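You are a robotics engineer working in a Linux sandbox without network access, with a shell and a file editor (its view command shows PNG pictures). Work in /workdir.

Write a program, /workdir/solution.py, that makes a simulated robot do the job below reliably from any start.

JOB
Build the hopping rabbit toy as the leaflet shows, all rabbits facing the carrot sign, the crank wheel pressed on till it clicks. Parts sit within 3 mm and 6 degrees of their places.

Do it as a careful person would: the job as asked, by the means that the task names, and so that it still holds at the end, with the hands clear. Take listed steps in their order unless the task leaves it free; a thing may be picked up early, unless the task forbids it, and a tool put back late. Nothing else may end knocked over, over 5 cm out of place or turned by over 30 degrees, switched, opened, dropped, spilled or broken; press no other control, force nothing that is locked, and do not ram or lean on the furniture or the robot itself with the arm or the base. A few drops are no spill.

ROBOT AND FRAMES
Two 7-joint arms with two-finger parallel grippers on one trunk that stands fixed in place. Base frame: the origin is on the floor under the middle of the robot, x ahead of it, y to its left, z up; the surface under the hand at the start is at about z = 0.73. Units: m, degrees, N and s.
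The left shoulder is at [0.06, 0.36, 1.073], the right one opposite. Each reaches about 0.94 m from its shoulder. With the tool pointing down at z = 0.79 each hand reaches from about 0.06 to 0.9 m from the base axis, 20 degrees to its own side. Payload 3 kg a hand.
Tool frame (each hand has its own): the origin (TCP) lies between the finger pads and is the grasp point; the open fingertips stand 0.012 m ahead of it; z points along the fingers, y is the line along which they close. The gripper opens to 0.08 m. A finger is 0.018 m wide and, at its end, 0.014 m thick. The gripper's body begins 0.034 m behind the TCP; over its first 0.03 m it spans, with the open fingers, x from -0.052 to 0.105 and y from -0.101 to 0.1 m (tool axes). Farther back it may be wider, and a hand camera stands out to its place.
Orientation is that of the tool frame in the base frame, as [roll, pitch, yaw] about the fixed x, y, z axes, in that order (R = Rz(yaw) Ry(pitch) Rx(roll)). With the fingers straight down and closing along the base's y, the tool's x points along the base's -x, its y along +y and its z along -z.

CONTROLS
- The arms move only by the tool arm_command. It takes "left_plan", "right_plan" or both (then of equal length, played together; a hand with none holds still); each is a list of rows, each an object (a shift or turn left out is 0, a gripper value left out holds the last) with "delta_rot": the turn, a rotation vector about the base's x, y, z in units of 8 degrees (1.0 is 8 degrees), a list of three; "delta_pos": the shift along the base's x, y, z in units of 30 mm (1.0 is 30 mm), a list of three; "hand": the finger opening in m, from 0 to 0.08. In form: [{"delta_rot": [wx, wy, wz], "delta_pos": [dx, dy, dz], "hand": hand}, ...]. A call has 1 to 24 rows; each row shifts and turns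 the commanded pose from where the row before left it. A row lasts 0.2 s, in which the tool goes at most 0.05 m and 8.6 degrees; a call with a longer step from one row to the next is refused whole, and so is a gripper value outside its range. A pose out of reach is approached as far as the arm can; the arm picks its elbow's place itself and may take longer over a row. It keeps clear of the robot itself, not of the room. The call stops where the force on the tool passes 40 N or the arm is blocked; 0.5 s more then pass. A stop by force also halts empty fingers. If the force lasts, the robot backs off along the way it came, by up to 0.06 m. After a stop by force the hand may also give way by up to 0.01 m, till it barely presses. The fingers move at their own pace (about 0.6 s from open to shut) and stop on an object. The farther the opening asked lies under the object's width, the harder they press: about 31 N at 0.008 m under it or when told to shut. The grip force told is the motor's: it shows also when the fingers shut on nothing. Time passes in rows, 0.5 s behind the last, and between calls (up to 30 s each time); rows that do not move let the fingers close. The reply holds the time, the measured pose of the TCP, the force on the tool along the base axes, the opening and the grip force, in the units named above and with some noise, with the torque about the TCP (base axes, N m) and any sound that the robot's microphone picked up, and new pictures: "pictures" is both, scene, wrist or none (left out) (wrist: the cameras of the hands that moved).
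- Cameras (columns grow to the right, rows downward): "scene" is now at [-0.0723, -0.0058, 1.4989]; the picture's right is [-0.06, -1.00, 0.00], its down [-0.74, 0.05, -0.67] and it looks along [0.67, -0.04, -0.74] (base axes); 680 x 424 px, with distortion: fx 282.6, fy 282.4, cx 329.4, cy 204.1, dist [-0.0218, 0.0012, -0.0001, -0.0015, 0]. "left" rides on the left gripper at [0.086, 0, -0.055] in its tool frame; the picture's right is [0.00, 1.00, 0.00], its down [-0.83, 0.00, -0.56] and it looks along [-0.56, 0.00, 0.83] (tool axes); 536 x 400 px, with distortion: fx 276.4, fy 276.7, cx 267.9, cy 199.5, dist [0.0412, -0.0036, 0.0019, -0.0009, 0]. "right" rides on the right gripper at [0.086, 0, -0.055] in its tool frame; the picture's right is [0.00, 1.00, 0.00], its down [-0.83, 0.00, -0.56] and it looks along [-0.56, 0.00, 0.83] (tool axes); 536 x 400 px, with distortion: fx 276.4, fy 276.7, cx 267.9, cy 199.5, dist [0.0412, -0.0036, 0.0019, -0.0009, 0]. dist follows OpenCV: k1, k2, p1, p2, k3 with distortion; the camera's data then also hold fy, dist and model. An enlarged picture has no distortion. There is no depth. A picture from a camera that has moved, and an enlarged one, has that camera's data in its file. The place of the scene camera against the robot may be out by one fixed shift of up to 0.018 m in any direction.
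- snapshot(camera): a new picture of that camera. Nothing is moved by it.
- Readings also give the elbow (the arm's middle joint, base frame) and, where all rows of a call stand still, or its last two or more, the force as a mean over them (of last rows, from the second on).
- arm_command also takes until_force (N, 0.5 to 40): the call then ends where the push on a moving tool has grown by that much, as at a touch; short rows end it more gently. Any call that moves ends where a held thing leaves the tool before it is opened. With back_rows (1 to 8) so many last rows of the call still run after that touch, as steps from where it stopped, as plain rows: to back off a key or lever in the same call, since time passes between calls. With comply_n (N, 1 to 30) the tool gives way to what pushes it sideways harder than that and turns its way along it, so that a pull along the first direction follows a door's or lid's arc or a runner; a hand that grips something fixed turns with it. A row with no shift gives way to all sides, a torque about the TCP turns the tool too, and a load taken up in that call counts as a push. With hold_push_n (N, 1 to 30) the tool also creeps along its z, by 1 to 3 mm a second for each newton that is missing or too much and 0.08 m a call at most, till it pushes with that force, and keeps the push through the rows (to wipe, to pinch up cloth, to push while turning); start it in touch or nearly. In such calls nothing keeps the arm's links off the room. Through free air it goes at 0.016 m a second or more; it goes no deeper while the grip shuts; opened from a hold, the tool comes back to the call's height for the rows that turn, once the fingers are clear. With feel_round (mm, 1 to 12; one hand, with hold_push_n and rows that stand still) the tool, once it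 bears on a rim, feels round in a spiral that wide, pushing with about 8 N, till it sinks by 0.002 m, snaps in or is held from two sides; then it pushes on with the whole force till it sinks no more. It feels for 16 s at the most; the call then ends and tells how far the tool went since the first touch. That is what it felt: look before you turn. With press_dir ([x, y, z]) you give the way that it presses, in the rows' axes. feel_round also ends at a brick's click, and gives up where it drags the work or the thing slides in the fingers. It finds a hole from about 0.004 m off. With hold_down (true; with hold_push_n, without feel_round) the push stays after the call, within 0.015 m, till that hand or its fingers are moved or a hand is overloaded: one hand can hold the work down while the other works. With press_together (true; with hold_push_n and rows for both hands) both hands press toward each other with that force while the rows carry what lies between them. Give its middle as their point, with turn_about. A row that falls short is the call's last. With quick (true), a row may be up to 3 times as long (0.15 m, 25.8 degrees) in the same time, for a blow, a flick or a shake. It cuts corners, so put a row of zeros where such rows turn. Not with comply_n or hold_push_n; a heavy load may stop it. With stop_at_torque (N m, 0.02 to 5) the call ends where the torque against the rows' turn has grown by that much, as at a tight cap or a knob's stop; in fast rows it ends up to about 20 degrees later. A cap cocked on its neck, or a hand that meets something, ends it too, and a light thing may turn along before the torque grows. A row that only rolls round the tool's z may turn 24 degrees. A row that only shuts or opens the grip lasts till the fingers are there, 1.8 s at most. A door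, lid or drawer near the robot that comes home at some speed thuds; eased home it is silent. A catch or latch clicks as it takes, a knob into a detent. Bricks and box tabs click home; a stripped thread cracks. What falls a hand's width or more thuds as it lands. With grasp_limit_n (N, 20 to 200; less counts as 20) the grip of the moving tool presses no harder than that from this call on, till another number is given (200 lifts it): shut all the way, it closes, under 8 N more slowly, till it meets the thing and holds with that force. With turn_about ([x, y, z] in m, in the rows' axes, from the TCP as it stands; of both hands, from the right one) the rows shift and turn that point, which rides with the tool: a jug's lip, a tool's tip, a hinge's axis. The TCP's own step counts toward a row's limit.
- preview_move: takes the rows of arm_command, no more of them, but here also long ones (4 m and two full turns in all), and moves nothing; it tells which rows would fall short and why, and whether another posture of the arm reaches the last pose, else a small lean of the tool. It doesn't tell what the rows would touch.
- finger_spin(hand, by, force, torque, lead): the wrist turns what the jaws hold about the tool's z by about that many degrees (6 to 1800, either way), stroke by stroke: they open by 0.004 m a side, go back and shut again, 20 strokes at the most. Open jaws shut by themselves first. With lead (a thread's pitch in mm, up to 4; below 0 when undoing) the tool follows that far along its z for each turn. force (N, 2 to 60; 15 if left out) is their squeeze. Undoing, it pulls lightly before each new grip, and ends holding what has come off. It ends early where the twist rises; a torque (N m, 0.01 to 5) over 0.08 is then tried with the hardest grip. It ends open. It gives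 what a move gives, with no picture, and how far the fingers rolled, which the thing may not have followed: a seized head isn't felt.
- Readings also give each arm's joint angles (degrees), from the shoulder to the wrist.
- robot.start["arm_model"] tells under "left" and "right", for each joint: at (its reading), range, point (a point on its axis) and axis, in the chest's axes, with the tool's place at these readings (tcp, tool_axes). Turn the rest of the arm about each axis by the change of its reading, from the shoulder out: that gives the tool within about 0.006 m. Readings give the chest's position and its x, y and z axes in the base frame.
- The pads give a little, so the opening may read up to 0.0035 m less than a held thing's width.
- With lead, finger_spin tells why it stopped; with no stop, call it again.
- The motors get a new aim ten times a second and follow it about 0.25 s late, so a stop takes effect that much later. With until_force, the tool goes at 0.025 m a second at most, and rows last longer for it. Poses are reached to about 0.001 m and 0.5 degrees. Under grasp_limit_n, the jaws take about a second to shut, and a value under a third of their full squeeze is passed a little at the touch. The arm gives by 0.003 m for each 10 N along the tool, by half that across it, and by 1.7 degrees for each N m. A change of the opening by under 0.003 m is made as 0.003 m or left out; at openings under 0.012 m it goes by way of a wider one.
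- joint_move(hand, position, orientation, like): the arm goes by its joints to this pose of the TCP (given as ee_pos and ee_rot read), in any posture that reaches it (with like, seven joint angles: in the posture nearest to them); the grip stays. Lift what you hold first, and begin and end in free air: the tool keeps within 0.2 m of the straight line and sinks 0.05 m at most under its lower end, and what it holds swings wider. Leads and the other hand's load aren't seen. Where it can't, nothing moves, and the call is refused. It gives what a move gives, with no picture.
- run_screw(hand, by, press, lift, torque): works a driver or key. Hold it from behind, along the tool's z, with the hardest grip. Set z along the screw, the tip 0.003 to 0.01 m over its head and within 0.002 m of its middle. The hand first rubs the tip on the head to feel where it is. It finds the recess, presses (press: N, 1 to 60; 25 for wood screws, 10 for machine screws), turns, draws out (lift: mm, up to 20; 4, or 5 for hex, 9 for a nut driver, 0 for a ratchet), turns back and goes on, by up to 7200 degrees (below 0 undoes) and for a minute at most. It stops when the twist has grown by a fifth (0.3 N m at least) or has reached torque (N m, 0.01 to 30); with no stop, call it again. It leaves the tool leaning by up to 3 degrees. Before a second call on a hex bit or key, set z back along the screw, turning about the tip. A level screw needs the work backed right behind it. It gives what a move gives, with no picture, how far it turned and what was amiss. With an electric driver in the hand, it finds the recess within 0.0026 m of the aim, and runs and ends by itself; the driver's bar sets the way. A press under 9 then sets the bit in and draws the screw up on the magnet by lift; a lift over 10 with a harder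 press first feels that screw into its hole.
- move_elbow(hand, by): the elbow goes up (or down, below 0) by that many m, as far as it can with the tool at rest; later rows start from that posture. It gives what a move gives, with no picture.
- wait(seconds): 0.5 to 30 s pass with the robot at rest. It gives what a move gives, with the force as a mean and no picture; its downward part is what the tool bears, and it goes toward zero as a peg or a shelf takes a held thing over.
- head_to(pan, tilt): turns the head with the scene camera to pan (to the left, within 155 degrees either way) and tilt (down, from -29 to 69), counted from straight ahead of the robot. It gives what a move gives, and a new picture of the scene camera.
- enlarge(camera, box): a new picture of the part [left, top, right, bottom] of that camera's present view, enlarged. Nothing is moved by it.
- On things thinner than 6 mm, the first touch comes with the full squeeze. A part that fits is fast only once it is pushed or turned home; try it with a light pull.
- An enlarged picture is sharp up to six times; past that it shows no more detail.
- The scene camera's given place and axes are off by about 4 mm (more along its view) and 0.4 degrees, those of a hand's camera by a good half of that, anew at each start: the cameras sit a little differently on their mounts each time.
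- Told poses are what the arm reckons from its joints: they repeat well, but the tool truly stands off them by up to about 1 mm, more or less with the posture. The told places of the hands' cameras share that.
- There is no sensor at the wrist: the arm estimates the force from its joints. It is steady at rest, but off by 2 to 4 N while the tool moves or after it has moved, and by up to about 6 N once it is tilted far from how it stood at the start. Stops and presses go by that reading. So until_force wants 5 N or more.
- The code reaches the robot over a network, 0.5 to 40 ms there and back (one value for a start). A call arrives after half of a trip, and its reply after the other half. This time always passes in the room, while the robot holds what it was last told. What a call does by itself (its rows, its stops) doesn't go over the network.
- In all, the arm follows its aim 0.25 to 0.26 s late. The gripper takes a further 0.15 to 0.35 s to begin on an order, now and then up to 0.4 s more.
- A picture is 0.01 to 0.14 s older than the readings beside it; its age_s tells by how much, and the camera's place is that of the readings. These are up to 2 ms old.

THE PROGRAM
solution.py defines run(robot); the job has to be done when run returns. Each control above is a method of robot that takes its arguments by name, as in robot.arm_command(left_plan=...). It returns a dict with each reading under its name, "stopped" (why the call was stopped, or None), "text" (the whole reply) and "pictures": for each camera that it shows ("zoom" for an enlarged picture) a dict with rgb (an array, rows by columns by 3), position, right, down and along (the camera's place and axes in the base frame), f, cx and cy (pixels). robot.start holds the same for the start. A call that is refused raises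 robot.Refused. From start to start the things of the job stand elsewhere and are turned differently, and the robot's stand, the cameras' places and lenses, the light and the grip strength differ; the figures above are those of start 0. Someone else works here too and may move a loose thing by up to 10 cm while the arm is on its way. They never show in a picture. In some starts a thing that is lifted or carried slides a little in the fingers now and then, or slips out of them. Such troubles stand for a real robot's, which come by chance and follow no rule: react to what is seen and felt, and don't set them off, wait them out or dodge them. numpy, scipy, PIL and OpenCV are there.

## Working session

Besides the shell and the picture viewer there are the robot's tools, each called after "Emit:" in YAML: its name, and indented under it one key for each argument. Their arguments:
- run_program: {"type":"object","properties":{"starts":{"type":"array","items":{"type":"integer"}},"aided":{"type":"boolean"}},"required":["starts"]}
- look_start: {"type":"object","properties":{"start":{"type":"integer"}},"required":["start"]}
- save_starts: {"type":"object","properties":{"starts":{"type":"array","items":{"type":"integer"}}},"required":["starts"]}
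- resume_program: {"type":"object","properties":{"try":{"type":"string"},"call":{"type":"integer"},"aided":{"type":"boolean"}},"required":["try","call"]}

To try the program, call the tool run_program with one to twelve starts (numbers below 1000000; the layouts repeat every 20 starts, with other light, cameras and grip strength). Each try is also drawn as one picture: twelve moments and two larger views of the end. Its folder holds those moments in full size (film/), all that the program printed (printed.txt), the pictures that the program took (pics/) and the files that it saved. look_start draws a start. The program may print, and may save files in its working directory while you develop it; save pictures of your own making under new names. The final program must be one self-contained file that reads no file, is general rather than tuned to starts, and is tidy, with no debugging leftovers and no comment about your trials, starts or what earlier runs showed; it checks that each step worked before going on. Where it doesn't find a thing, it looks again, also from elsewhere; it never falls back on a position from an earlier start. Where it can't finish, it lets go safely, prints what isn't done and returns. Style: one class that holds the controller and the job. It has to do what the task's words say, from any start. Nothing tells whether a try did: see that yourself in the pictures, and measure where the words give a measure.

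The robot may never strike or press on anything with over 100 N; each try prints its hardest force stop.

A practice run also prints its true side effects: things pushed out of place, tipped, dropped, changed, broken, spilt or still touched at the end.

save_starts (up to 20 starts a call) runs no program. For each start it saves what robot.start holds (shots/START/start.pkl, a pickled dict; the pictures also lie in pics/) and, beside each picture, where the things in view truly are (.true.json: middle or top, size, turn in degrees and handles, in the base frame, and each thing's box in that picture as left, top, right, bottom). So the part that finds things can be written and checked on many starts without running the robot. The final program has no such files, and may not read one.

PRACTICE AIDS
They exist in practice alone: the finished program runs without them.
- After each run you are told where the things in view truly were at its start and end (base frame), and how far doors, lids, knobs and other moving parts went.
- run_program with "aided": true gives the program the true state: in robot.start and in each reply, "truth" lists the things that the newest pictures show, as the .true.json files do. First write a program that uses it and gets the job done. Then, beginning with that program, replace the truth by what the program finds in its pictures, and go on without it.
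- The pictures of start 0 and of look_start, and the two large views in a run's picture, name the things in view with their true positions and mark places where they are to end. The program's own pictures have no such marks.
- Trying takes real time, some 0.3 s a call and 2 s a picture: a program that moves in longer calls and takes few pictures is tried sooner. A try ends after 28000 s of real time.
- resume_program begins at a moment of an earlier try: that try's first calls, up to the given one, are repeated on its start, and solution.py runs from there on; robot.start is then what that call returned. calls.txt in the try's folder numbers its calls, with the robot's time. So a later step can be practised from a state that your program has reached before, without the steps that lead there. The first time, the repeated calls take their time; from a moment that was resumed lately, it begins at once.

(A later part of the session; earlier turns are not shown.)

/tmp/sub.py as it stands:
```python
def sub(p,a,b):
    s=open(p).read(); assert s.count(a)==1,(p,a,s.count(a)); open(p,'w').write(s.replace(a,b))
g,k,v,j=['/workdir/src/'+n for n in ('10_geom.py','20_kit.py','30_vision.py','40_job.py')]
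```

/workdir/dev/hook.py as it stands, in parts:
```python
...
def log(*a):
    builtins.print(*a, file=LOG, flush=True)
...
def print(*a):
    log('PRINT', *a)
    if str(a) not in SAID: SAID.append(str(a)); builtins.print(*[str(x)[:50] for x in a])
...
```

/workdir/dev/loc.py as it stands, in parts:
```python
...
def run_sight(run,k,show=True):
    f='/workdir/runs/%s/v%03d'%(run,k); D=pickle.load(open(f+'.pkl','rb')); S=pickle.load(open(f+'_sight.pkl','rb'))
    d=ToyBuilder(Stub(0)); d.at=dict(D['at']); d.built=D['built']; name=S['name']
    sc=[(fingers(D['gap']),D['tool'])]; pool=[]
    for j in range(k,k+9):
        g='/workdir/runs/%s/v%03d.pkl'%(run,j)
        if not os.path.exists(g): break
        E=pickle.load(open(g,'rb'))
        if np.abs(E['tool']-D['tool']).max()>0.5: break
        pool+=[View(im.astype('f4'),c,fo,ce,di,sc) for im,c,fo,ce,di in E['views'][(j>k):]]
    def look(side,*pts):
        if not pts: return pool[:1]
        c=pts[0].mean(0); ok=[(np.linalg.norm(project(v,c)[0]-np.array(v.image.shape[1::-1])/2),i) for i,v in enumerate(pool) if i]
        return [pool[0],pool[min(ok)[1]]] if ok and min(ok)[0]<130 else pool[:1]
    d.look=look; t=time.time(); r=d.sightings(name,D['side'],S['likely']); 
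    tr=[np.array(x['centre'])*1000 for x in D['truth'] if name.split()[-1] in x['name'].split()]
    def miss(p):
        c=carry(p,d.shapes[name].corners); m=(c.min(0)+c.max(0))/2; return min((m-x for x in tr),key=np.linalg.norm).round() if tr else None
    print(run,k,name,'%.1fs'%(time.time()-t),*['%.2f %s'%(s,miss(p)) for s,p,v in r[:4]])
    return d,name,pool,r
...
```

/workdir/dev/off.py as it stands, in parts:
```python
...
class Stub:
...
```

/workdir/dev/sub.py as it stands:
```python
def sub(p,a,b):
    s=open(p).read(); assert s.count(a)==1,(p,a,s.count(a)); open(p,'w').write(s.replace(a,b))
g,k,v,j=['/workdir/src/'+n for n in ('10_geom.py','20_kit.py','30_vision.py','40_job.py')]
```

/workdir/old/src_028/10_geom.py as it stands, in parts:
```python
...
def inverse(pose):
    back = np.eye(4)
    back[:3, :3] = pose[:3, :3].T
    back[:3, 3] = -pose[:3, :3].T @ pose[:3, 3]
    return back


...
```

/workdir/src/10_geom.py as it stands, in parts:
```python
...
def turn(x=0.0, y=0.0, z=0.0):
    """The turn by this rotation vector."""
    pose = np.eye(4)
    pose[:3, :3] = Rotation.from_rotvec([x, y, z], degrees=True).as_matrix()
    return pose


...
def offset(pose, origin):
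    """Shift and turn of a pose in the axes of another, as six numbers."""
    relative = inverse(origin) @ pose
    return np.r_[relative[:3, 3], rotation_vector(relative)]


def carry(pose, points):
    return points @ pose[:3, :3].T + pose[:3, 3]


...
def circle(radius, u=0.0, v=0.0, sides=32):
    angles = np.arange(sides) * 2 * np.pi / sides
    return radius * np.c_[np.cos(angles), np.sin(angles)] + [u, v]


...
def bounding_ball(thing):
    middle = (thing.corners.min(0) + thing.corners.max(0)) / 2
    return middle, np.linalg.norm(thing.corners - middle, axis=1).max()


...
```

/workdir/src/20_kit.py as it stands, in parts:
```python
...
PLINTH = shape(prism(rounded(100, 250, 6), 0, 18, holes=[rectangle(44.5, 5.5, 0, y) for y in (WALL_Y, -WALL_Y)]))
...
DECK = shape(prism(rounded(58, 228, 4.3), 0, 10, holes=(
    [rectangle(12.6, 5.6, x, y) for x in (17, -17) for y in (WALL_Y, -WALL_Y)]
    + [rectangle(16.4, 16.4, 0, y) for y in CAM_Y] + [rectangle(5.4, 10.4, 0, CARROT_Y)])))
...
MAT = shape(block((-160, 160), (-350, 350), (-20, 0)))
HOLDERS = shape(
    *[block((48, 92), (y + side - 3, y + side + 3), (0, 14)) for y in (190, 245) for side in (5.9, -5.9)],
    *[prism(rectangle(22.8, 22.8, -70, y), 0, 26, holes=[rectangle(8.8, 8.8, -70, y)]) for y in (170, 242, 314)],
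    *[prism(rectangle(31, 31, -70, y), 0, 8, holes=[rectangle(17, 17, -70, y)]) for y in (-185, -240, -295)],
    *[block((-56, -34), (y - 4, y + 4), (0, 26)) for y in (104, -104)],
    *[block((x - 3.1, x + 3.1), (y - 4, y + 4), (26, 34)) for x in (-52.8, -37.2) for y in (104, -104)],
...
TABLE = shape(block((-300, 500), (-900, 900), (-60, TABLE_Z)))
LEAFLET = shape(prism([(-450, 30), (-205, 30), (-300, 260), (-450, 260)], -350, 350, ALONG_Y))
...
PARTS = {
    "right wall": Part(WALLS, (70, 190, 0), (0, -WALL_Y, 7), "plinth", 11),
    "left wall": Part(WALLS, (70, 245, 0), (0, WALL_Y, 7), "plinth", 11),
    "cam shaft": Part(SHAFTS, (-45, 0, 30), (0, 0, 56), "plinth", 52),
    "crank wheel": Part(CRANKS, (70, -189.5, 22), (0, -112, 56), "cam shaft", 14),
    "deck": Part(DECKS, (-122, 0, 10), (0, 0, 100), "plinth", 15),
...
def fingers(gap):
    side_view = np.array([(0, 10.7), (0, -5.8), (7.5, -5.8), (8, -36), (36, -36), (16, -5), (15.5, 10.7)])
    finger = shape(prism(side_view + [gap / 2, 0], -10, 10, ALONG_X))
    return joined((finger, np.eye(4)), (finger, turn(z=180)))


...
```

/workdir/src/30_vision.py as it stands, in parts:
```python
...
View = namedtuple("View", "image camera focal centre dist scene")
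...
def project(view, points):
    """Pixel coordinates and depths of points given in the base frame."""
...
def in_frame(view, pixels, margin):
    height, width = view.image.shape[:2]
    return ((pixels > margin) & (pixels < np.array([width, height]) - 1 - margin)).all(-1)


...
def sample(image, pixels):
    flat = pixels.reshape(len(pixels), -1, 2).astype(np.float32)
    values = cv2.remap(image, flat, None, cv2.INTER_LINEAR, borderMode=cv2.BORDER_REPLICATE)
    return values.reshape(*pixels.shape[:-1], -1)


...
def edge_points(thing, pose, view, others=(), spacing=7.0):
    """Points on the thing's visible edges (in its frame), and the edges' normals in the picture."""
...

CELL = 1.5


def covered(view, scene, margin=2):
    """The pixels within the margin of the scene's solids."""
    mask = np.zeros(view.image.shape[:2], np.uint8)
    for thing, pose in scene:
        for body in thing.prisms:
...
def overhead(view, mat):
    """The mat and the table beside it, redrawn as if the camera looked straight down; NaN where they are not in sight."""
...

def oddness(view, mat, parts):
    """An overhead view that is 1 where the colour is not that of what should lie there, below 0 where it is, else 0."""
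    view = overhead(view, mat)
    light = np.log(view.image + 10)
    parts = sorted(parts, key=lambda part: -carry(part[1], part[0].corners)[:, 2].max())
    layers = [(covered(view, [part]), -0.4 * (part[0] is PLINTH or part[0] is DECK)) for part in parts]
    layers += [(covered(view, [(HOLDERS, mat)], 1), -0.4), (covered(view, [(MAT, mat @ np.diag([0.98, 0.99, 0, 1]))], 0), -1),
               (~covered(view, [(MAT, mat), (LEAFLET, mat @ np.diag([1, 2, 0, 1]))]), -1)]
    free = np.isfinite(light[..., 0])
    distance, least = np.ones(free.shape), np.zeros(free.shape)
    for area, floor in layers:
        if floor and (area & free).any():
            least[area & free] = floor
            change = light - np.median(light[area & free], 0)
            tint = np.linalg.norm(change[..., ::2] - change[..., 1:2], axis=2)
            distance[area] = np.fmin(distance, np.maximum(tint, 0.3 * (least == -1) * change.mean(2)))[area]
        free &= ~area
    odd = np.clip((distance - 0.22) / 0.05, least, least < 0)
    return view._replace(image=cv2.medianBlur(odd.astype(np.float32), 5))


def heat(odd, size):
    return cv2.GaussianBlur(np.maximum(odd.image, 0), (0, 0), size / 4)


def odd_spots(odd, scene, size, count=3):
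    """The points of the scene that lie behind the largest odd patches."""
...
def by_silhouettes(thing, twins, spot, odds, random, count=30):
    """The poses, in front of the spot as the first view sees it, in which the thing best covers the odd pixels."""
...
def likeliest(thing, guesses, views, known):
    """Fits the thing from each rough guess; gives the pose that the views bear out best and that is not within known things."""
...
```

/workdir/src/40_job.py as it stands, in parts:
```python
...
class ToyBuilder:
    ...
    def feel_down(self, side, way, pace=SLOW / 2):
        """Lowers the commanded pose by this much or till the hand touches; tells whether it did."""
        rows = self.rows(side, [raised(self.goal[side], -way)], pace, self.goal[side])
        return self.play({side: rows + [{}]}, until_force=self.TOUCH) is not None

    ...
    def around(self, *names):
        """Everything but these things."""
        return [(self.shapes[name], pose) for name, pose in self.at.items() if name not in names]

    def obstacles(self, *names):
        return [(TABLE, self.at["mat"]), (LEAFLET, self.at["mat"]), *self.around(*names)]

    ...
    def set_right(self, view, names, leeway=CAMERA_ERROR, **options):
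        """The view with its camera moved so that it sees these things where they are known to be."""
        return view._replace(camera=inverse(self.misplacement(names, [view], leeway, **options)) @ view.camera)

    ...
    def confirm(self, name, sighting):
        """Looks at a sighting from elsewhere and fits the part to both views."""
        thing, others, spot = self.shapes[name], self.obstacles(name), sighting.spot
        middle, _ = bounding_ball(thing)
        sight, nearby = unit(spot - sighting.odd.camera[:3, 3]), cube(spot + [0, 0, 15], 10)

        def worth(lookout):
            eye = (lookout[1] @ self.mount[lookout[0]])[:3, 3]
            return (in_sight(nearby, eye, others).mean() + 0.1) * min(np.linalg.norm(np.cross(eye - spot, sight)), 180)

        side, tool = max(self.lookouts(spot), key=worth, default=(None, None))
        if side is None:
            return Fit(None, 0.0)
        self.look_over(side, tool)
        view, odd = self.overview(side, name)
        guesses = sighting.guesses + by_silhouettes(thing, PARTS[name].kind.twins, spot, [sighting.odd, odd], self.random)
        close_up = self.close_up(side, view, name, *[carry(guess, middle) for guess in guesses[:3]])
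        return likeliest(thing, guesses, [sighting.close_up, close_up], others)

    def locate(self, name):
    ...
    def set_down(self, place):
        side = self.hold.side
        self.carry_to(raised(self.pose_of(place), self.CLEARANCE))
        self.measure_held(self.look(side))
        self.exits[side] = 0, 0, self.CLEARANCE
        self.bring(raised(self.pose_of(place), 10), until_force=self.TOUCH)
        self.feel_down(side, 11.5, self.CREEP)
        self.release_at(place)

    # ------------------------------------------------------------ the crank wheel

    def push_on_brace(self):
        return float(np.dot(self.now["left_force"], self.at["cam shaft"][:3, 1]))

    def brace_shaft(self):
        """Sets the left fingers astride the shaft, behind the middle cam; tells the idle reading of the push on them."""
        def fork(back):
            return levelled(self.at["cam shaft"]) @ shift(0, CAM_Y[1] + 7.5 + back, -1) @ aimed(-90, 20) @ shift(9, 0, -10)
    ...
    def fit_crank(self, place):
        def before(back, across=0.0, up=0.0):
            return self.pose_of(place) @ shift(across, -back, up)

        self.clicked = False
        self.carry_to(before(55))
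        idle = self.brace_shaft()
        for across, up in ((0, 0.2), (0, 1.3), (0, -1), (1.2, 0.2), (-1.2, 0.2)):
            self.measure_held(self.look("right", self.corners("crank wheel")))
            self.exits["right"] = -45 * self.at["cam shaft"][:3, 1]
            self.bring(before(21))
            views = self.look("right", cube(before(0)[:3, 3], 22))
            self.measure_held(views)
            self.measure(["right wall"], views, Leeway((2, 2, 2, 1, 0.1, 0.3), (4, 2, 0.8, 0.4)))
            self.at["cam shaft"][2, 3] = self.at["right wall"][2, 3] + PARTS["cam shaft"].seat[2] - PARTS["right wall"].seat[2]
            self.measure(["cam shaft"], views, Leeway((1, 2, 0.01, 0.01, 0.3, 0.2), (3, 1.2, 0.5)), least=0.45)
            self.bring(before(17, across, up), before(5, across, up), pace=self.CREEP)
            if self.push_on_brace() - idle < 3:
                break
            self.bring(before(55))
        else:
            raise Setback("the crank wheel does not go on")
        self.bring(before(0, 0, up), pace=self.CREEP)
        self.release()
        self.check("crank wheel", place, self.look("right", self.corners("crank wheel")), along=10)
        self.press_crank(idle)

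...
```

View /workdir/pics/t.png

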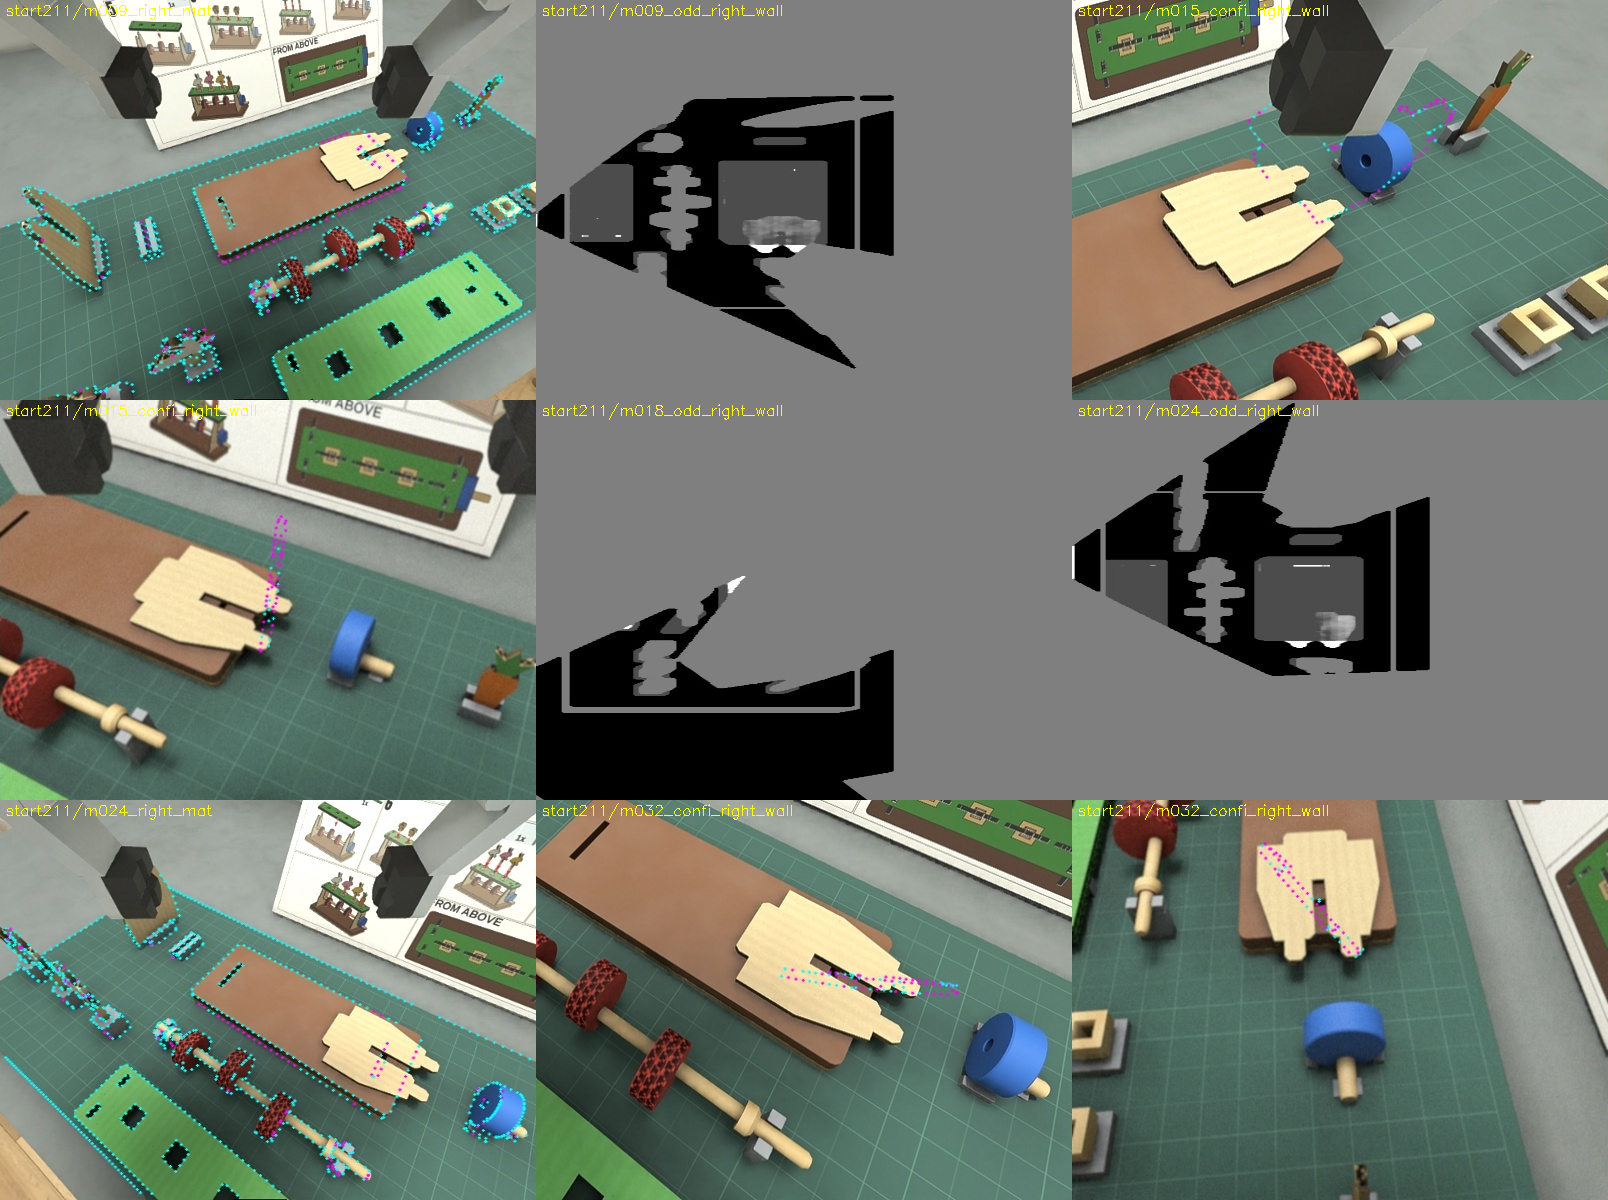

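```bash
cd /workdir; cat dev/s1.py; cat dev/base.py | head -60; cat dev/off.py | head -40; cat src/10_geom.py | sed -n 1,140p
```

```text
exec(open('/workdir/dev/off.py').read()); import cv2,os
FOUNDS=pickle.load(open('/workdir/dev/founds.pkl','rb')) if os.path.exists('/workdir/dev/founds.pkl') else {}
def case(f):
    D=pickle.load(open(f,'rb')); d=ToyBuilder(Stub(0)); d.at={k:v for k,v in D['at'].items() if v[2,3]>0}; d.mount=D['mount']; d.homes=D['homes']; name=D['name']
    k=int(f[-5]); found=FOUNDS.get(f.split('/')[-2],{})
    for n,(j,p) in found.items():
        if j<k and p is not None: d.at[n]=p
    d.at[name]=D['last']; V=[]
    for s in D['shots']:
        vs=[View(im.astype('f4'),c,fo,ce,di,[(fingers(s['gap']),s['tool'])]) for im,c,fo,ce,di in s['views']]
        cam=d.set_right(vs[0],[o for o in d.at if o!=name],least=0).camera; V.append([v._replace(camera=cam) for v in vs])
    return d,name,V,D
def odd_of(d,name,v): return oddness(v,d.at['mat'],d.around(name,'mat'))
if __name__=='__main__':
    P=[]
    for a in sys.argv[1:]:
        s,k=a.split(':'); d,name,V,D=case(glob.glob('/workdir/runs/04*_start%s/drop_%s.pkl'%(s,k))[0])
        for v in V[:1]:
            o=odd_of(d,name,v[0]); P+=[np.nan_to_num(overhead(v[0],d.at['mat']).image)[...,::-1].astype('u1'),np.dstack([(o.image*127+128).astype('u1')]*3)]
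    cv2.imwrite('/workdir/pics/t.png',np.hstack(P))
import numpy as np, cv2, pickle, time
from scipy.spatial.transform import Rotation as Rot

DOWN = np.diag([-1.0, 1.0, -1.0])
def rot(axis, deg):
    v = {'x':[1,0,0],'y':[0,1,0],'z':[0,0,1]}[axis] if isinstance(axis,str) else axis
    return Rot.from_rotvec(np.radians(deg)*np.array(v,float)).as_matrix()
CAMP = np.array([0.086,0,-0.055]); CAMA=np.array([-0.5614,0,0.8275])

class Dev:
    def __init__(s, robot):
        s.r = robot; s.last = robot.start; s.n=0
    def pose(s,h):
        return np.array(s.last[h+'_ee_pos']), Rot.from_euler('xyz', s.last[h+'_ee_rot'], degrees=True).as_matrix()
    def move(s,h,p,R=None,hand=None,step=0.04,ang=8.0,**kw):
        p0,R0=s.pose(h)
        R=R0 if R is None else R
        d=np.array(p)-p0; w=np.degrees(Rot.from_matrix(R@R0.T).as_rotvec())
        n=int(max(1,np.ceil(np.linalg.norm(d)/step),np.ceil(np.linalg.norm(w)/ang)))
        row={'delta_pos':list(d/n/0.03),'delta_rot':list(w/n/8)}
        if hand is not None: row['hand']=hand
        while n>0:
            k=min(n,24); n-=k
            s.last=s.r.arm_command(**{h+'_plan':[row]*k},**kw)
            if s.last['stopped']: print('STOP',s.last['stopped']); break
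        return s.last
    def grip(s,h,w,**kw):
        s.last=s.r.arm_command(**{h+'_plan':[{'hand':w}]},**kw); return s.last
    def keep(s,name,pic,rep=None):
        d=dict(pic); 
        if rep is not None: d['rep']={k:v for k,v in rep.items() if k!='pictures'}
        pickle.dump(d,open(name+'.pkl','wb'))
        cv2.imwrite(name+'.png',pic['rgb'][:,:,::-1])
    def snap(s,cam,name):
        r=s.r.snapshot(camera=cam); s.keep(name,r['pictures'][cam],r); return r['pictures'][cam]
    def zoom(s,cam,box,name):
        r=s.r.enlarge(camera=cam,box=[int(b) for b in box]); s.keep(name,r['pictures']['zoom'],r); return r['pictures']['zoom']
    def look(s,h,target,R,dist):
        p=np.array(target)-R@(CAMP+CAMA*dist)
        s.move(h,p,R)
        print('look',h,np.round(p,3),s.last[h+'_ee_pos'],s.last[h+'_ee_rot'],s.last[h+'_joint angles'])
    def zoom_at(s,cam,pt,half,name):
        h=cam; p,R=s.pose(h); c=R.T@(np.array(pt)-p)-CAMP
        z=c@CAMA; u=267.9+276.4*c[1]/z; v=199.5+276.4*(c@np.array([-0.8275,0,-0.5614]))/z
        w=276.4*half/z; w=max(w,45); hh=w*0.746
        return s.zoom(cam,[max(0,u-w),max(0,v-hh),min(536,u+w),min(400,v+hh)],name)
    def w(s,t=0.5): s.last=s.r.wait(seconds=t); return s.last
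    def fine(s,h,p,R,n=2):
        for i in range(n): s.move(h,p,R); s.w()
    def err(s,h,p,R):
        q,S=s.pose(h); return np.round((q-p)*1000,1),np.round(np.degrees(Rot.from_matrix(S@R.T).as_rotvec()),1)
# offline builder for planner tests
import pickle,glob,sys,time,json
for f in sorted(glob.glob('/workdir/src/*.py')): exec(open(f).read())
np.set_printoptions(precision=1,suppress=True,linewidth=170)
class Stub:
    class Refused(Exception): pass
    def __init__(s,n): s.start=pickle.load(open('/workdir/shots/%d/start.pkl'%n,'rb'))
    def preview_move(s,**k): return {}
BOARDS={0:(615,-50),1:(665,0),2:(565,50),3:(515,-100),4:(615,50),5:(565,-50),6:(665,50),11:(715,50),12:(715,-50),13:(615,0),19:(565,0)}
def builder(n,upto=None):
    d=ToyBuilder(Stub(n)); d.park=lambda s:None
    d.at={k:shift(*BOARDS[n],750)@shift(*h) for k,h in HOMES.items()}
    for k in PARTS:
        if k==upto or upto is None: break
        d.at[k]=d.pose_of(d.seat(k)); d.built.append(k)
    return d
def desc(d,h,p):
    a,b=d.at[h.name]@h.tool@aimed(0),d.pose_of(p)@h.tool@aimed(0)
    return '%s w%g %.0f/%.0f>%.0f/%.0f%s'%(h.side[0],h.width,tilt(a),heading(a),tilt(b),heading(b),'' if np.allclose(p.pose,d.seat(h.name).pose) and p.parent!='mat' else ' VIA %s %s'%(p.parent,p.pose[:3,3].round()))
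"""Builds the hopping rabbit toy.

Every part is known by its shape. Its pose is found by fitting the shape's edges to
the cameras' pictures, in its holder, in the fingers and on the toy.

Lengths are in mm and angles in degrees. A pose is a 4 x 4 matrix. The axes of the mat,
the toy and each upright part are: x away from the reader, y to the left, z up.
"""
from collections import namedtuple
from contextlib import suppress
from functools import cache
from itertools import islice, product

import cv2
import numpy as np
from numpy.linalg import inv as inverse
from scipy.ndimage import gaussian_filter1d
from scipy.spatial.transform import Rotation


# ---------------------------------------------------------------- poses

def shift(x=0.0, y=0.0, z=0.0):
    pose = np.eye(4)
    pose[:3, 3] = x, y, z
    return pose


def turn(x=0.0, y=0.0, z=0.0):
    """The turn by this rotation vector."""
    pose = np.eye(4)
    pose[:3, :3] = Rotation.from_rotvec([x, y, z], degrees=True).as_matrix()
    return pose


def spun(count):
    """So many even turns about z."""
    return [turn(z=360 * index / count) for index in range(count)]


def step(six):
    return shift(*six[:3]) @ turn(*six[3:])


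def rotation_vector(matrix):
    return Rotation.from_matrix(matrix[:3, :3]).as_rotvec(degrees=True)


def offset(pose, origin):
    """Shift and turn of a pose in the axes of another, as six numbers."""
    relative = inverse(origin) @ pose
    return np.r_[relative[:3, 3], rotation_vector(relative)]


def carry(pose, points):
    return points @ pose[:3, :3].T + pose[:3, 3]


def unit(vectors):
    return vectors / np.maximum(np.linalg.norm(vectors, axis=-1, keepdims=True), 1e-9)


def heading(pose):
    return np.degrees(np.arctan2(pose[1, 0] - pose[0, 1], pose[0, 0] + pose[1, 1]))


def tilt(pose):
    return np.degrees(np.arccos(np.clip(pose[2, 2], -1, 1)))


def levelled(pose):
    return shift(*pose[:3, 3]) @ turn(z=heading(pose))


def squared(pose):
    """The pose, made exactly upright if it nearly is."""
    return levelled(pose) if tilt(pose) < 4 else pose


def raised(pose, height):
    return shift(z=height) @ pose


@cache
def aimed(yaw, lean=0.0):
    """A tool that points down, leaning away from its camera, which at yaw 0 is on the robot's side."""
    return turn(z=yaw) @ turn(y=-lean) @ np.diag([-1.0, 1.0, -1.0, 1.0])


def backed(tool, way):
    """The tool moved up in the plane of its pads."""
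    return shift(*way * unit([0, 0, 1] - tool[2, 1] * tool[:3, 1])) @ tool


def rows_between(start, goal, pace, angle):
    """Even rows of an arm's plan, none longer than the pace or the angle."""
    way, spin = goal[:3, 3] - start[:3, 3], rotation_vector(goal @ inverse(start))
    count = int(max(1, np.ceil(np.linalg.norm(way) / pace), np.ceil(np.linalg.norm(spin) / angle)))
    return [{"delta_pos": list(way / count / 30), "delta_rot": list(spin / count / 8)}] * count


# ---------------------------------------------------------------- shapes

Prism = namedtuple("Prism", "rings low high frame taper centre radius")
Shape = namedtuple("Shape", "prisms ends normals sharp corners")

ALONG_Z = np.eye(4)
ALONG_Y = np.array([[-1.0, 0, 0, 0], [0, 0, 1, 0], [0, 1, 0, 0], [0, 0, 0, 1]])
ALONG_X = np.array([[0.0, 0, 1, 0], [1, 0, 0, 0], [0, 1, 0, 0], [0, 0, 0, 1]])


def rectangle(width, height, u=0.0, v=0.0):
    return np.array([[-1, -1], [1, -1], [1, 1], [-1, 1]]) * [width / 2, height / 2] + [u, v]


def circle(radius, u=0.0, v=0.0, sides=32):
    angles = np.arange(sides) * 2 * np.pi / sides
    return radius * np.c_[np.cos(angles), np.sin(angles)] + [u, v]


def rounded(width, height, radius):
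    arcs = np.radians(np.arange(4)[:, None] * 90 + 180 + np.linspace(0, 90, 5))
    middles = rectangle(width - 2 * radius, height - 2 * radius)[:, None]
    return (middles + radius * np.stack([np.cos(arcs), np.sin(arcs)], -1)).reshape(-1, 2)


def mirrored(right_half):
    half = np.array(right_half, float)
    return np.vstack([half, half[half[:, 0] > 0][::-1] * [-1, 1]])


def prism(outline, low, high, frame=ALONG_Z, holes=(), taper=(1.0, 1.0)):
    """An anticlockwise outline drawn out from low to high along the frame's z."""
    outline = np.array(outline, float)
    middle = (outline.min(0) + outline.max(0)) / 2
    radius = np.hypot(np.linalg.norm(outline - middle, axis=1).max(), (high - low) / 2)
    centre = carry(frame, np.r_[middle, (low + high) / 2])
    return Prism([outline] + [hole[::-1] for hole in holes], low, high, frame, taper, centre, radius)
```

```bash
cd /workdir; cat > dev/s3.py <<'E'
# replay of a confirm from a run's saved views: RUN name overview1 closeup1 overview2 closeup2
exec(open('/workdir/dev/off.py').read()); import cv2
def load(run,k): return pickle.load(open('/workdir/runs/%s/v%03d.pkl'%(run,k),'rb'))
def views_of(D):
    sc=[(fingers(D['gap']),D['tool'])]
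    return [View(im.astype('f4'),c,fo,ce,di,sc) for im,c,fo,ce,di in D['views']]
def setup(run,name,k):
    D=load(run,k); d=ToyBuilder(Stub(0)); d.at=dict(D['at']); d.built=D['built']
    v=d.set_right(views_of(D)[0],[o for o in d.at if o!=name],least=0)
    return d,v,oddness(v,d.at['mat'],d.around(name,'mat')),D
def dr(d,name,v,p):
    im=np.clip(v.image[...,::-1],0,255).astype('u1').copy()
    for q in project(v,carry(p,edge_points(d.shapes[name],p,v,d.around(name),5)[0]))[0]: cv2.circle(im,q.round().astype(int),2,(255,0,255),-1)
    return cv2.resize(im[::-1,::-1],(400,300),interpolation=cv2.INTER_AREA)
def replay(run,name,a,b,c,e,pick=0):
    d,v1,o1,D=setup(run,name,a); _,v2,o2,_=setup(run,name,c)
    z1=views_of(load(run,b))[-1]._replace(camera=v1.camera); z2=views_of(load(run,e))[-1]._replace(camera=v2.camera)
    th=d.shapes[name]; others=d.obstacles(name); spots=list(odd_spots(o1,others,bounding_ball(th)[1]))
    print([carry(inverse(d.at['mat']),s).round() for s in spots]); t=time.time()
    g=by_silhouettes(th,PARTS[name].kind.twins,spots[pick],[o1,o2],d.random); F=likeliest(th,g,[z1,z2],others)
    print(name,F.match,offset(F.pose,d.at['mat']),'%.0fs'%(time.time()-t))
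    return d,F,[z1,z2],[o1,o2],g
def show(d,name,F,Z,O):
    return np.hstack([dr(d,name,z,F.pose) for z in Z]+[cv2.resize(np.dstack([(o.image*127+128).astype('u1')]*3),(200,300)) for o in O])
E
python - <<'E'
exec(open('/workdir/dev/sub.py').read())
sub(v,'''    layers = [(covered(view, [part]), -0.4 * (part[0] is PLINTH or part[0] is DECK)) for part in parts]
    layers += [(covered(view, [(HOLDERS, mat)], 1), -0.4), (covered(view, [(MAT, mat @ np.diag([0.98, 0.99, 0, 1]))], 0), -1),
               (~covered(view, [(MAT, mat), (LEAFLET, mat @ np.diag([1, 2, 0, 1]))]), -1)]
''','''    layers = [(covered(view, [part]), -0.4 * (part[0] is PLINTH or part[0] is DECK), 0.55 * (part[0] is PLINTH)) for part in parts]
    layers += [(covered(view, [(HOLDERS, mat)], 1), -0.4, 0),
               (covered(view, [(MAT, mat @ np.diag([0.98, 0.99, 0, 1]))], 0), -1, 0.3),
               (~covered(view, [(MAT, mat), (LEAFLET, mat @ np.diag([1, 2, 0, 1]))]), -1, 0.3)]
''')
sub(v,'for area, floor in layers:','for area, floor, by_brightness in layers:')
sub(v,'np.maximum(tint, 0.3 * (least == -1) * change.mean(2)))','np.maximum(tint, by_brightness * change.mean(2)))')
E
cat > /tmp/a.py <<'E'
exec(open('/workdir/dev/s3.py').read())
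P=[]
for args in [('046_start211','right wall',9,13,14,15),('046_start211','right wall',24,28,31,32),('046_start203','crank wheel',55,59,62,63),('046_start203','crank wheel',76,81,85,86,1)]:
    d,F,Z,O,g=replay(*args); P.append(show(d,args[1],F,Z,O))
cv2.imwrite('/workdir/pics/t.png',np.vstack(P))
E
timeout 500 python /tmp/a.py
```

```text
[array([ 66., -82.,  18.])]
right wall 0.5878241023266286 [  61.7  -38.9   21.3    0.3  127.2 -126.9] 7s
[array([ 76., -78.,  18.]), array([-202.,  135.,  -20.]), array([ 61., 103.,  14.])]
right wall 0.6807772985071773 [  62.   -39.1   21.3    0.3  127.5 -126.5] 6s
[array([  87., -148.,   -0.]), array([ 220., -154.,  -20.]), array([-201.,  -55.,  -20.])]
crank wheel 0.6637116604033645 [  78.7 -153.8    0.4  -53.7   88.7  -88.3] 6s
[array([26., 53., 17.]), array([ -29., -493.,  -20.]), array([  20., -123.,   17.])]
crank wheel 0.6755350602903373 [ -34.5 -490.2  -19.6  -16.2 -119.6  119.2] 9s
```

View /workdir/pics/t.png

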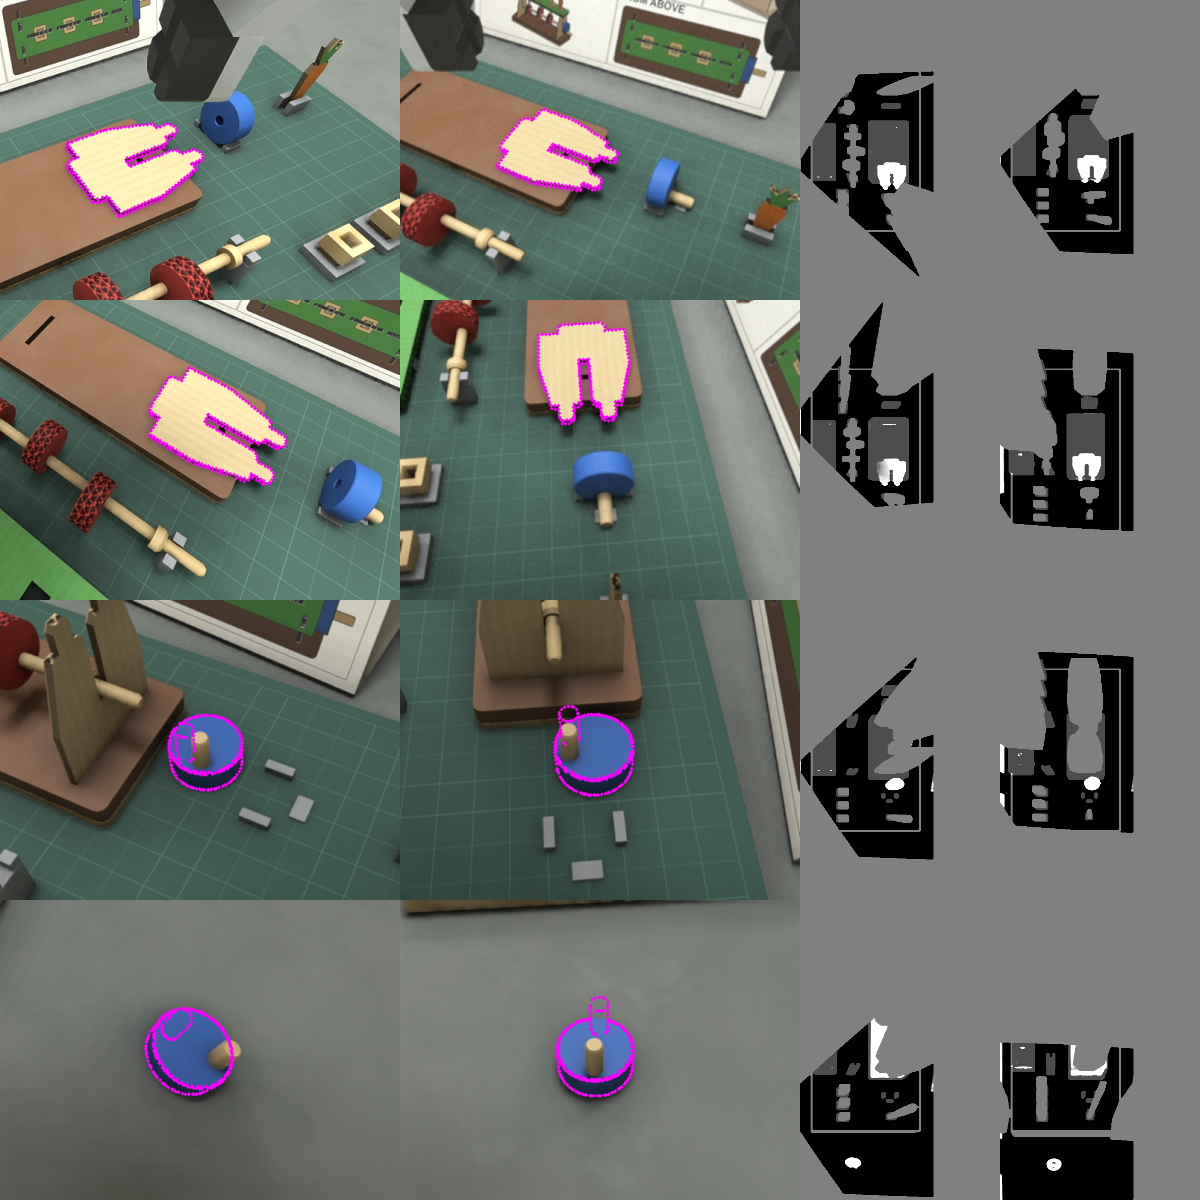

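```bash
cd /workdir; cat > /tmp/a.py <<'E'
exec(open('/workdir/dev/s3.py').read())
P=[]
for run,name,k in [('046_start203','crank wheel',76),('046_start203','crank wheel',85),('046_start203','right guide',136),('046_start203','carrot sign',199),('046_start203','carrot sign',229)]:
    d,v,o,D=setup(run,name,k); P.append(np.vstack([np.nan_to_num(overhead(v,d.at['mat']).image)[250:620,:320,::-1].astype('u1'),np.dstack([(o.image*127+128).astype('u1')]*3)[250:620,:320]]))
cv2.imwrite('/workdir/pics/t.png',np.hstack(P))
E
timeout 500 python /tmp/a.py
```

```text
(no output)
```

View /workdir/pics/t.png

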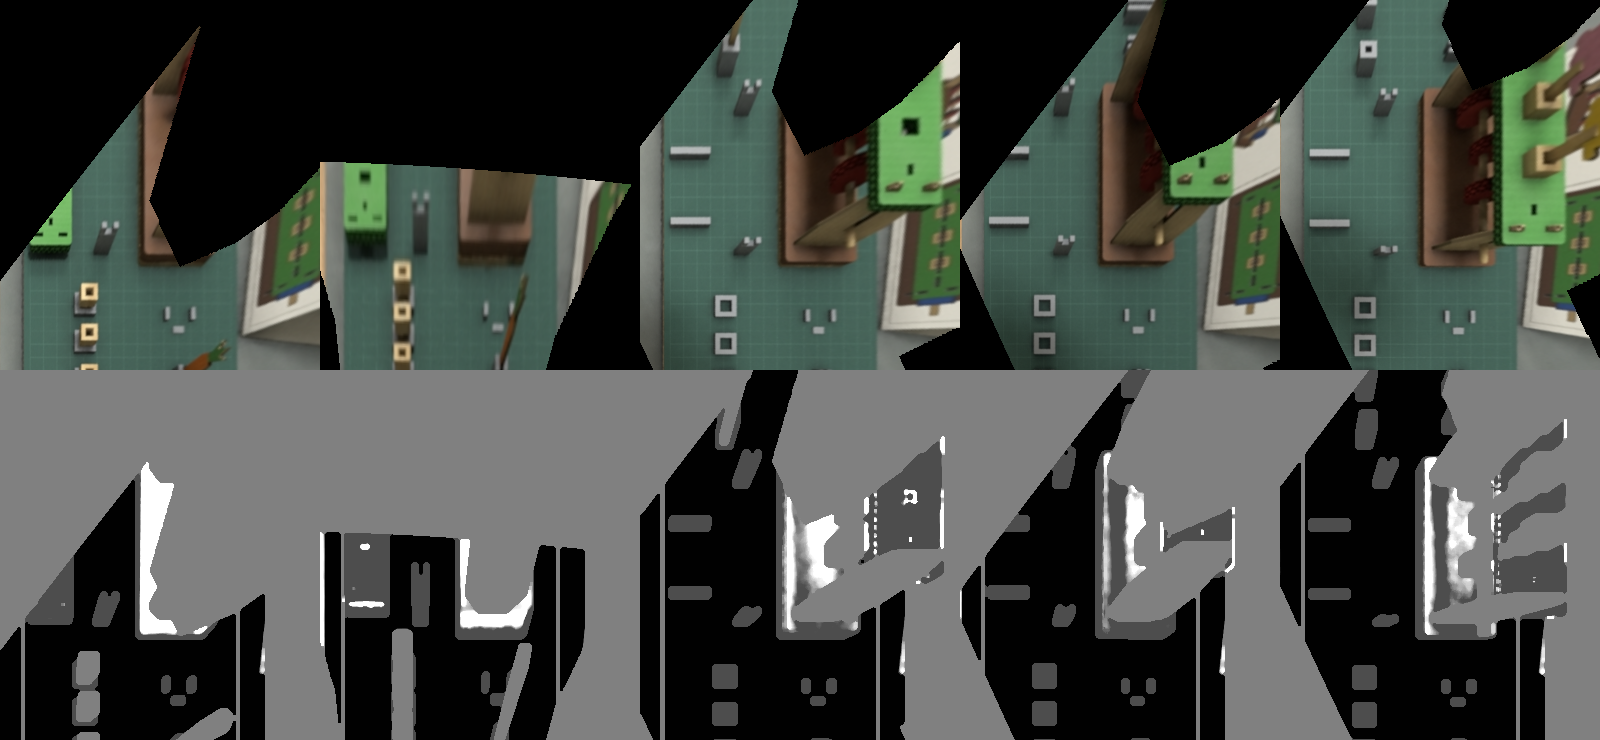

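```bash
cd /workdir; cat > /tmp/a.py <<'E'
exec(open('/workdir/dev/s3.py').read())
for run in sorted(glob.glob('/workdir/runs/04[1-6]*')):
    run=run.split('/')[-1]
    import os
    if not os.path.exists('/workdir/runs/%s/v005.pkl'%run): continue
    at=load(run,5)['at']; out=[]
    for k in (2,4):
        D=load(run,k); v=views_of(D)[0]
        def col(pts):
            pts=carry(at['mat'],np.array(pts,float)); px=project(v,pts)[0]; ok=in_frame(v,px,5)
            return np.median(np.log(sample(v.image,px[ok][None])[0]+10),0) if ok.any() else np.full(3,np.nan)
        m=col([(x,y,0) for x in (-10,130,145) for y in range(-300,301,25)])
        p=col([(x,y,18) for x in range(20,101,10) for y in range(-110,111,10)]); dk=col([(x,y,20) for x in (-143,-101) for y in range(-80,81,10)])
        out+= ['m %.1f'%m.mean(),'%5.2f %5.2f %5.2f |'%tuple(p-m),'%5.2f %5.2f %5.2f ||'%tuple(dk-m)]
    print(run[-8:],*out)
E
timeout 500 python /tmp/a.py
```

```text
_start22 m 4.7  0.55 -0.01 -0.17 |  0.33  0.45  0.05 || m 4.6  0.57 -0.01 -0.15 |  0.36  0.47  0.04 ||
_start41 m 4.6  0.56 -0.02 -0.18 |  0.39  0.53  0.11 || m 4.5  0.60  0.03 -0.11 |  0.42  0.56  0.10 ||
_start43 m 4.7  0.57  0.02 -0.13 |  0.41  0.52  0.12 || m 4.9  0.56 -0.00 -0.15 |  0.37  0.48  0.05 ||
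_start44 m 4.5  0.56 -0.03 -0.20 |  0.32  0.44  0.01 || m 4.5  0.58 -0.00 -0.15 |  0.38  0.52  0.08 ||
_start45 m 4.5  0.56 -0.01 -0.16 |  0.35  0.50  0.07 || m 4.3  0.60  0.02 -0.13 |  0.39  0.53  0.07 ||
_start46 m 4.6  0.55 -0.02 -0.18 |  0.34  0.47  0.05 || m 4.3  0.61  0.03 -0.11 |  0.40  0.53  0.08 ||
_start51 m 4.7  0.57 -0.00 -0.16 |  0.41  0.54  0.10 || m 4.7  0.60  0.03 -0.12 |  0.40  0.52  0.08 ||
_start52 m 4.7  0.56 -0.01 -0.16 |  0.38  0.51  0.09 || m 4.6  0.59  0.01 -0.13 |  0.39  0.50  0.07 ||
2_start0 m 4.6  0.57  0.01 -0.15 |  0.37  0.49  0.07 || m 4.7  0.58  0.00 -0.15 |  0.38  0.49  0.06 ||
2_start1 m 4.5  0.60 -0.00 -0.15 |  0.40  0.52  0.10 || m 4.5  0.60  0.01 -0.14 |  0.40  0.54  0.10 ||
_start13 m 4.6  0.57 -0.00 -0.16 |  0.39  0.51  0.09 || m 4.6  0.59  0.02 -0.12 |  0.37  0.49  0.05 ||
2_start2 m 4.7  0.50 -0.03 -0.17 |  0.26  0.43  0.01 || m 4.6  0.59  0.01 -0.13 |  0.38  0.50  0.07 ||
2_start4 m 4.7  0.56  0.01 -0.14 |  0.36  0.48  0.06 || m 4.7  0.57 -0.00 -0.15 |  0.38  0.48  0.04 ||
2_start5 m 4.6  0.58  0.00 -0.17 |  0.39  0.52  0.09 || m 4.6  0.60  0.02 -0.12 |  0.40  0.52  0.07 ||
start200 m 4.6  0.58 -0.02 -0.18 |  0.38  0.50  0.08 || m 4.4  0.58  0.01 -0.15 |  0.35  0.49  0.02 ||
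start206 m 4.7  0.54 -0.02 -0.18 |  0.34  0.46  0.04 || m 4.7  0.59  0.01 -0.14 |  0.42  0.52  0.10 ||
start203 m 4.6  0.54 -0.04 -0.19 |  0.33  0.45  0.03 || m 4.7  0.59  0.03 -0.11 |  0.37  0.51  0.07 ||
start211 m 4.8  0.57  0.00 -0.15 |  0.40  0.50  0.09 || m 4.7  0.58  0.01 -0.14 |  0.39  0.50  0.07 ||
```

```bash
cd /workdir; python - <<'E'
exec(open('/workdir/dev/sub.py').read())
s=open(v).read(); a=s.index('def oddness('); b=s.index('def heat(')
s=s[:a]+'''def oddness(view, mat, parts):
    """An overhead view that is 1 where the colour is not that of what should lie there, below 0 where it is, else 0."""
    view = overhead(view, mat)
    seen = np.isfinite(view.image[..., 0])
    on_mat = covered(view, [(MAT, mat @ np.diag([0.98, 0.99, 0, 1]))], 0)
    on_table = ~covered(view, [(MAT, mat), (LEAFLET, mat @ np.diag([1, 2, 0, 1]))])
    parts = sorted(parts, key=lambda part: -carry(part[1], part[0].corners)[:, 2].max())
    layers = [(covered(view, [part]), part[0]) for part in parts]
    layers += [(covered(view, [(HOLDERS, mat)], 1), HOLDERS), (on_mat, MAT), (on_table, TABLE)]
    free, distance, least = seen.copy(), np.ones(seen.shape), np.zeros(seen.shape)
    for area, thing in layers:
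        ground = next((ground for ground in GROUNDS if ground.thing is thing), None)
        sampled = on_mat & seen if thing is PLINTH else area & free
        if ground and sampled.any():
            usual = np.median(view.image[sampled], 0) * ground.tone
            shade = np.minimum(view.image.sum(2, keepdims=True) / usual.sum(), 1)
            change = np.log((view.image + 10) / (shade * usual + 10))
            tint = np.linalg.norm(change[..., ::2] - change[..., 1:2], axis=2)
            distance[area] = np.fmin(distance, np.maximum(tint, ground.by_brightness * change.mean(2)))[area]
            least[area & free] = -ground.trust
        free &= ~area
    odd = np.clip((distance - 0.22) / 0.05, least, least < 0)
    return view._replace(image=cv2.medianBlur(odd.astype(np.float32), 5))


'''+s[b:]
open(v,'w').write(s)
sub(v,'''CELL = 1.5
''','''CELL = 1.5
# What a part can lie on: how far its colour can be trusted, how much it counts if a spot is too bright,
# and its colour over that of the area which is sampled for it.
Ground = namedtuple("Ground", "thing trust by_brightness tone", defaults=(0, 1))
GROUNDS = (Ground(PLINTH, 0.4, 0.55, (1.9, 1.0, 0.85)), Ground(DECK, 0.4), Ground(HOLDERS, 0.4),
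           Ground(MAT, 1, 0.3), Ground(TABLE, 1, 0.3))
''')
sub(j,'''        return likeliest(thing, guesses, [sighting.close_up, close_up], others)
''','''        found = likeliest(thing, guesses, [sighting.close_up, close_up], others)
        if PARTS[name].kind.form == "round":
            rolled = [found.pose @ turn(y=roll) for roll in range(0, 360, 20)]
            found = likeliest(thing, rolled, [sighting.close_up, close_up], others)
        return found
''')
sub(j,'self.feel_down(side, 11.5, self.CREEP)','self.feel_down(side, 9.7, self.CREEP)')
E
sed -i 's/    print(name,F.match/    if PARTS[name].kind.form=="round": F=likeliest(th,[F.pose@turn(y=r) for r in range(0,360,20)],[z1,z2],others)\n    print(name,F.match/' dev/s3.py
cat > /tmp/a.py <<'E'
exec(open('/workdir/dev/s3.py').read())
P=[]
for run,name,k in [('046_start203','crank wheel',76),('046_start203','crank wheel',85),('046_start203','right guide',136),('046_start203','carrot sign',199),('046_start203','carrot sign',229)]:
    d,v,o,D=setup(run,name,k); P.append(np.dstack([(o.image*127+128).astype('u1')]*3)[250:620,:240])
P=[np.hstack(P)]
for args in [('046_start211','right wall',24,28,31,32),('046_start203','crank wheel',55,59,62,63),('046_start203','crank wheel',76,81,85,86,0)]:
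    d,F,Z,O,g=replay(*args); P.append(show(d,args[1],F,Z,O))
cv2.imwrite('/workdir/pics/t.png',np.vstack(P))
E
timeout 500 python /tmp/a.py
```

```text
[array([ 70., -80.,  18.]), array([-202.,  134.,  -20.]), array([ 61., 103.,  14.])]
right wall 0.6804916225638763 [  62.   -39.1   21.3    0.3  127.5 -126.4] 7s
[array([  87., -148.,   -0.]), array([-123.,   21.,   13.]), array([ 220., -154.,  -20.])]
crank wheel 0.7219189321065195 [  78.7 -153.8    0.3  -76.    56.4  -56.4] 12s
[array([ -29., -493.,  -20.]), array([-122., -113.,   14.]), array([ 225., -143.,  -20.])]
crank wheel 0.7368056082581209 [ -34.5 -490.2  -19.6  -89.8    3.7   -4.2] 11s
```

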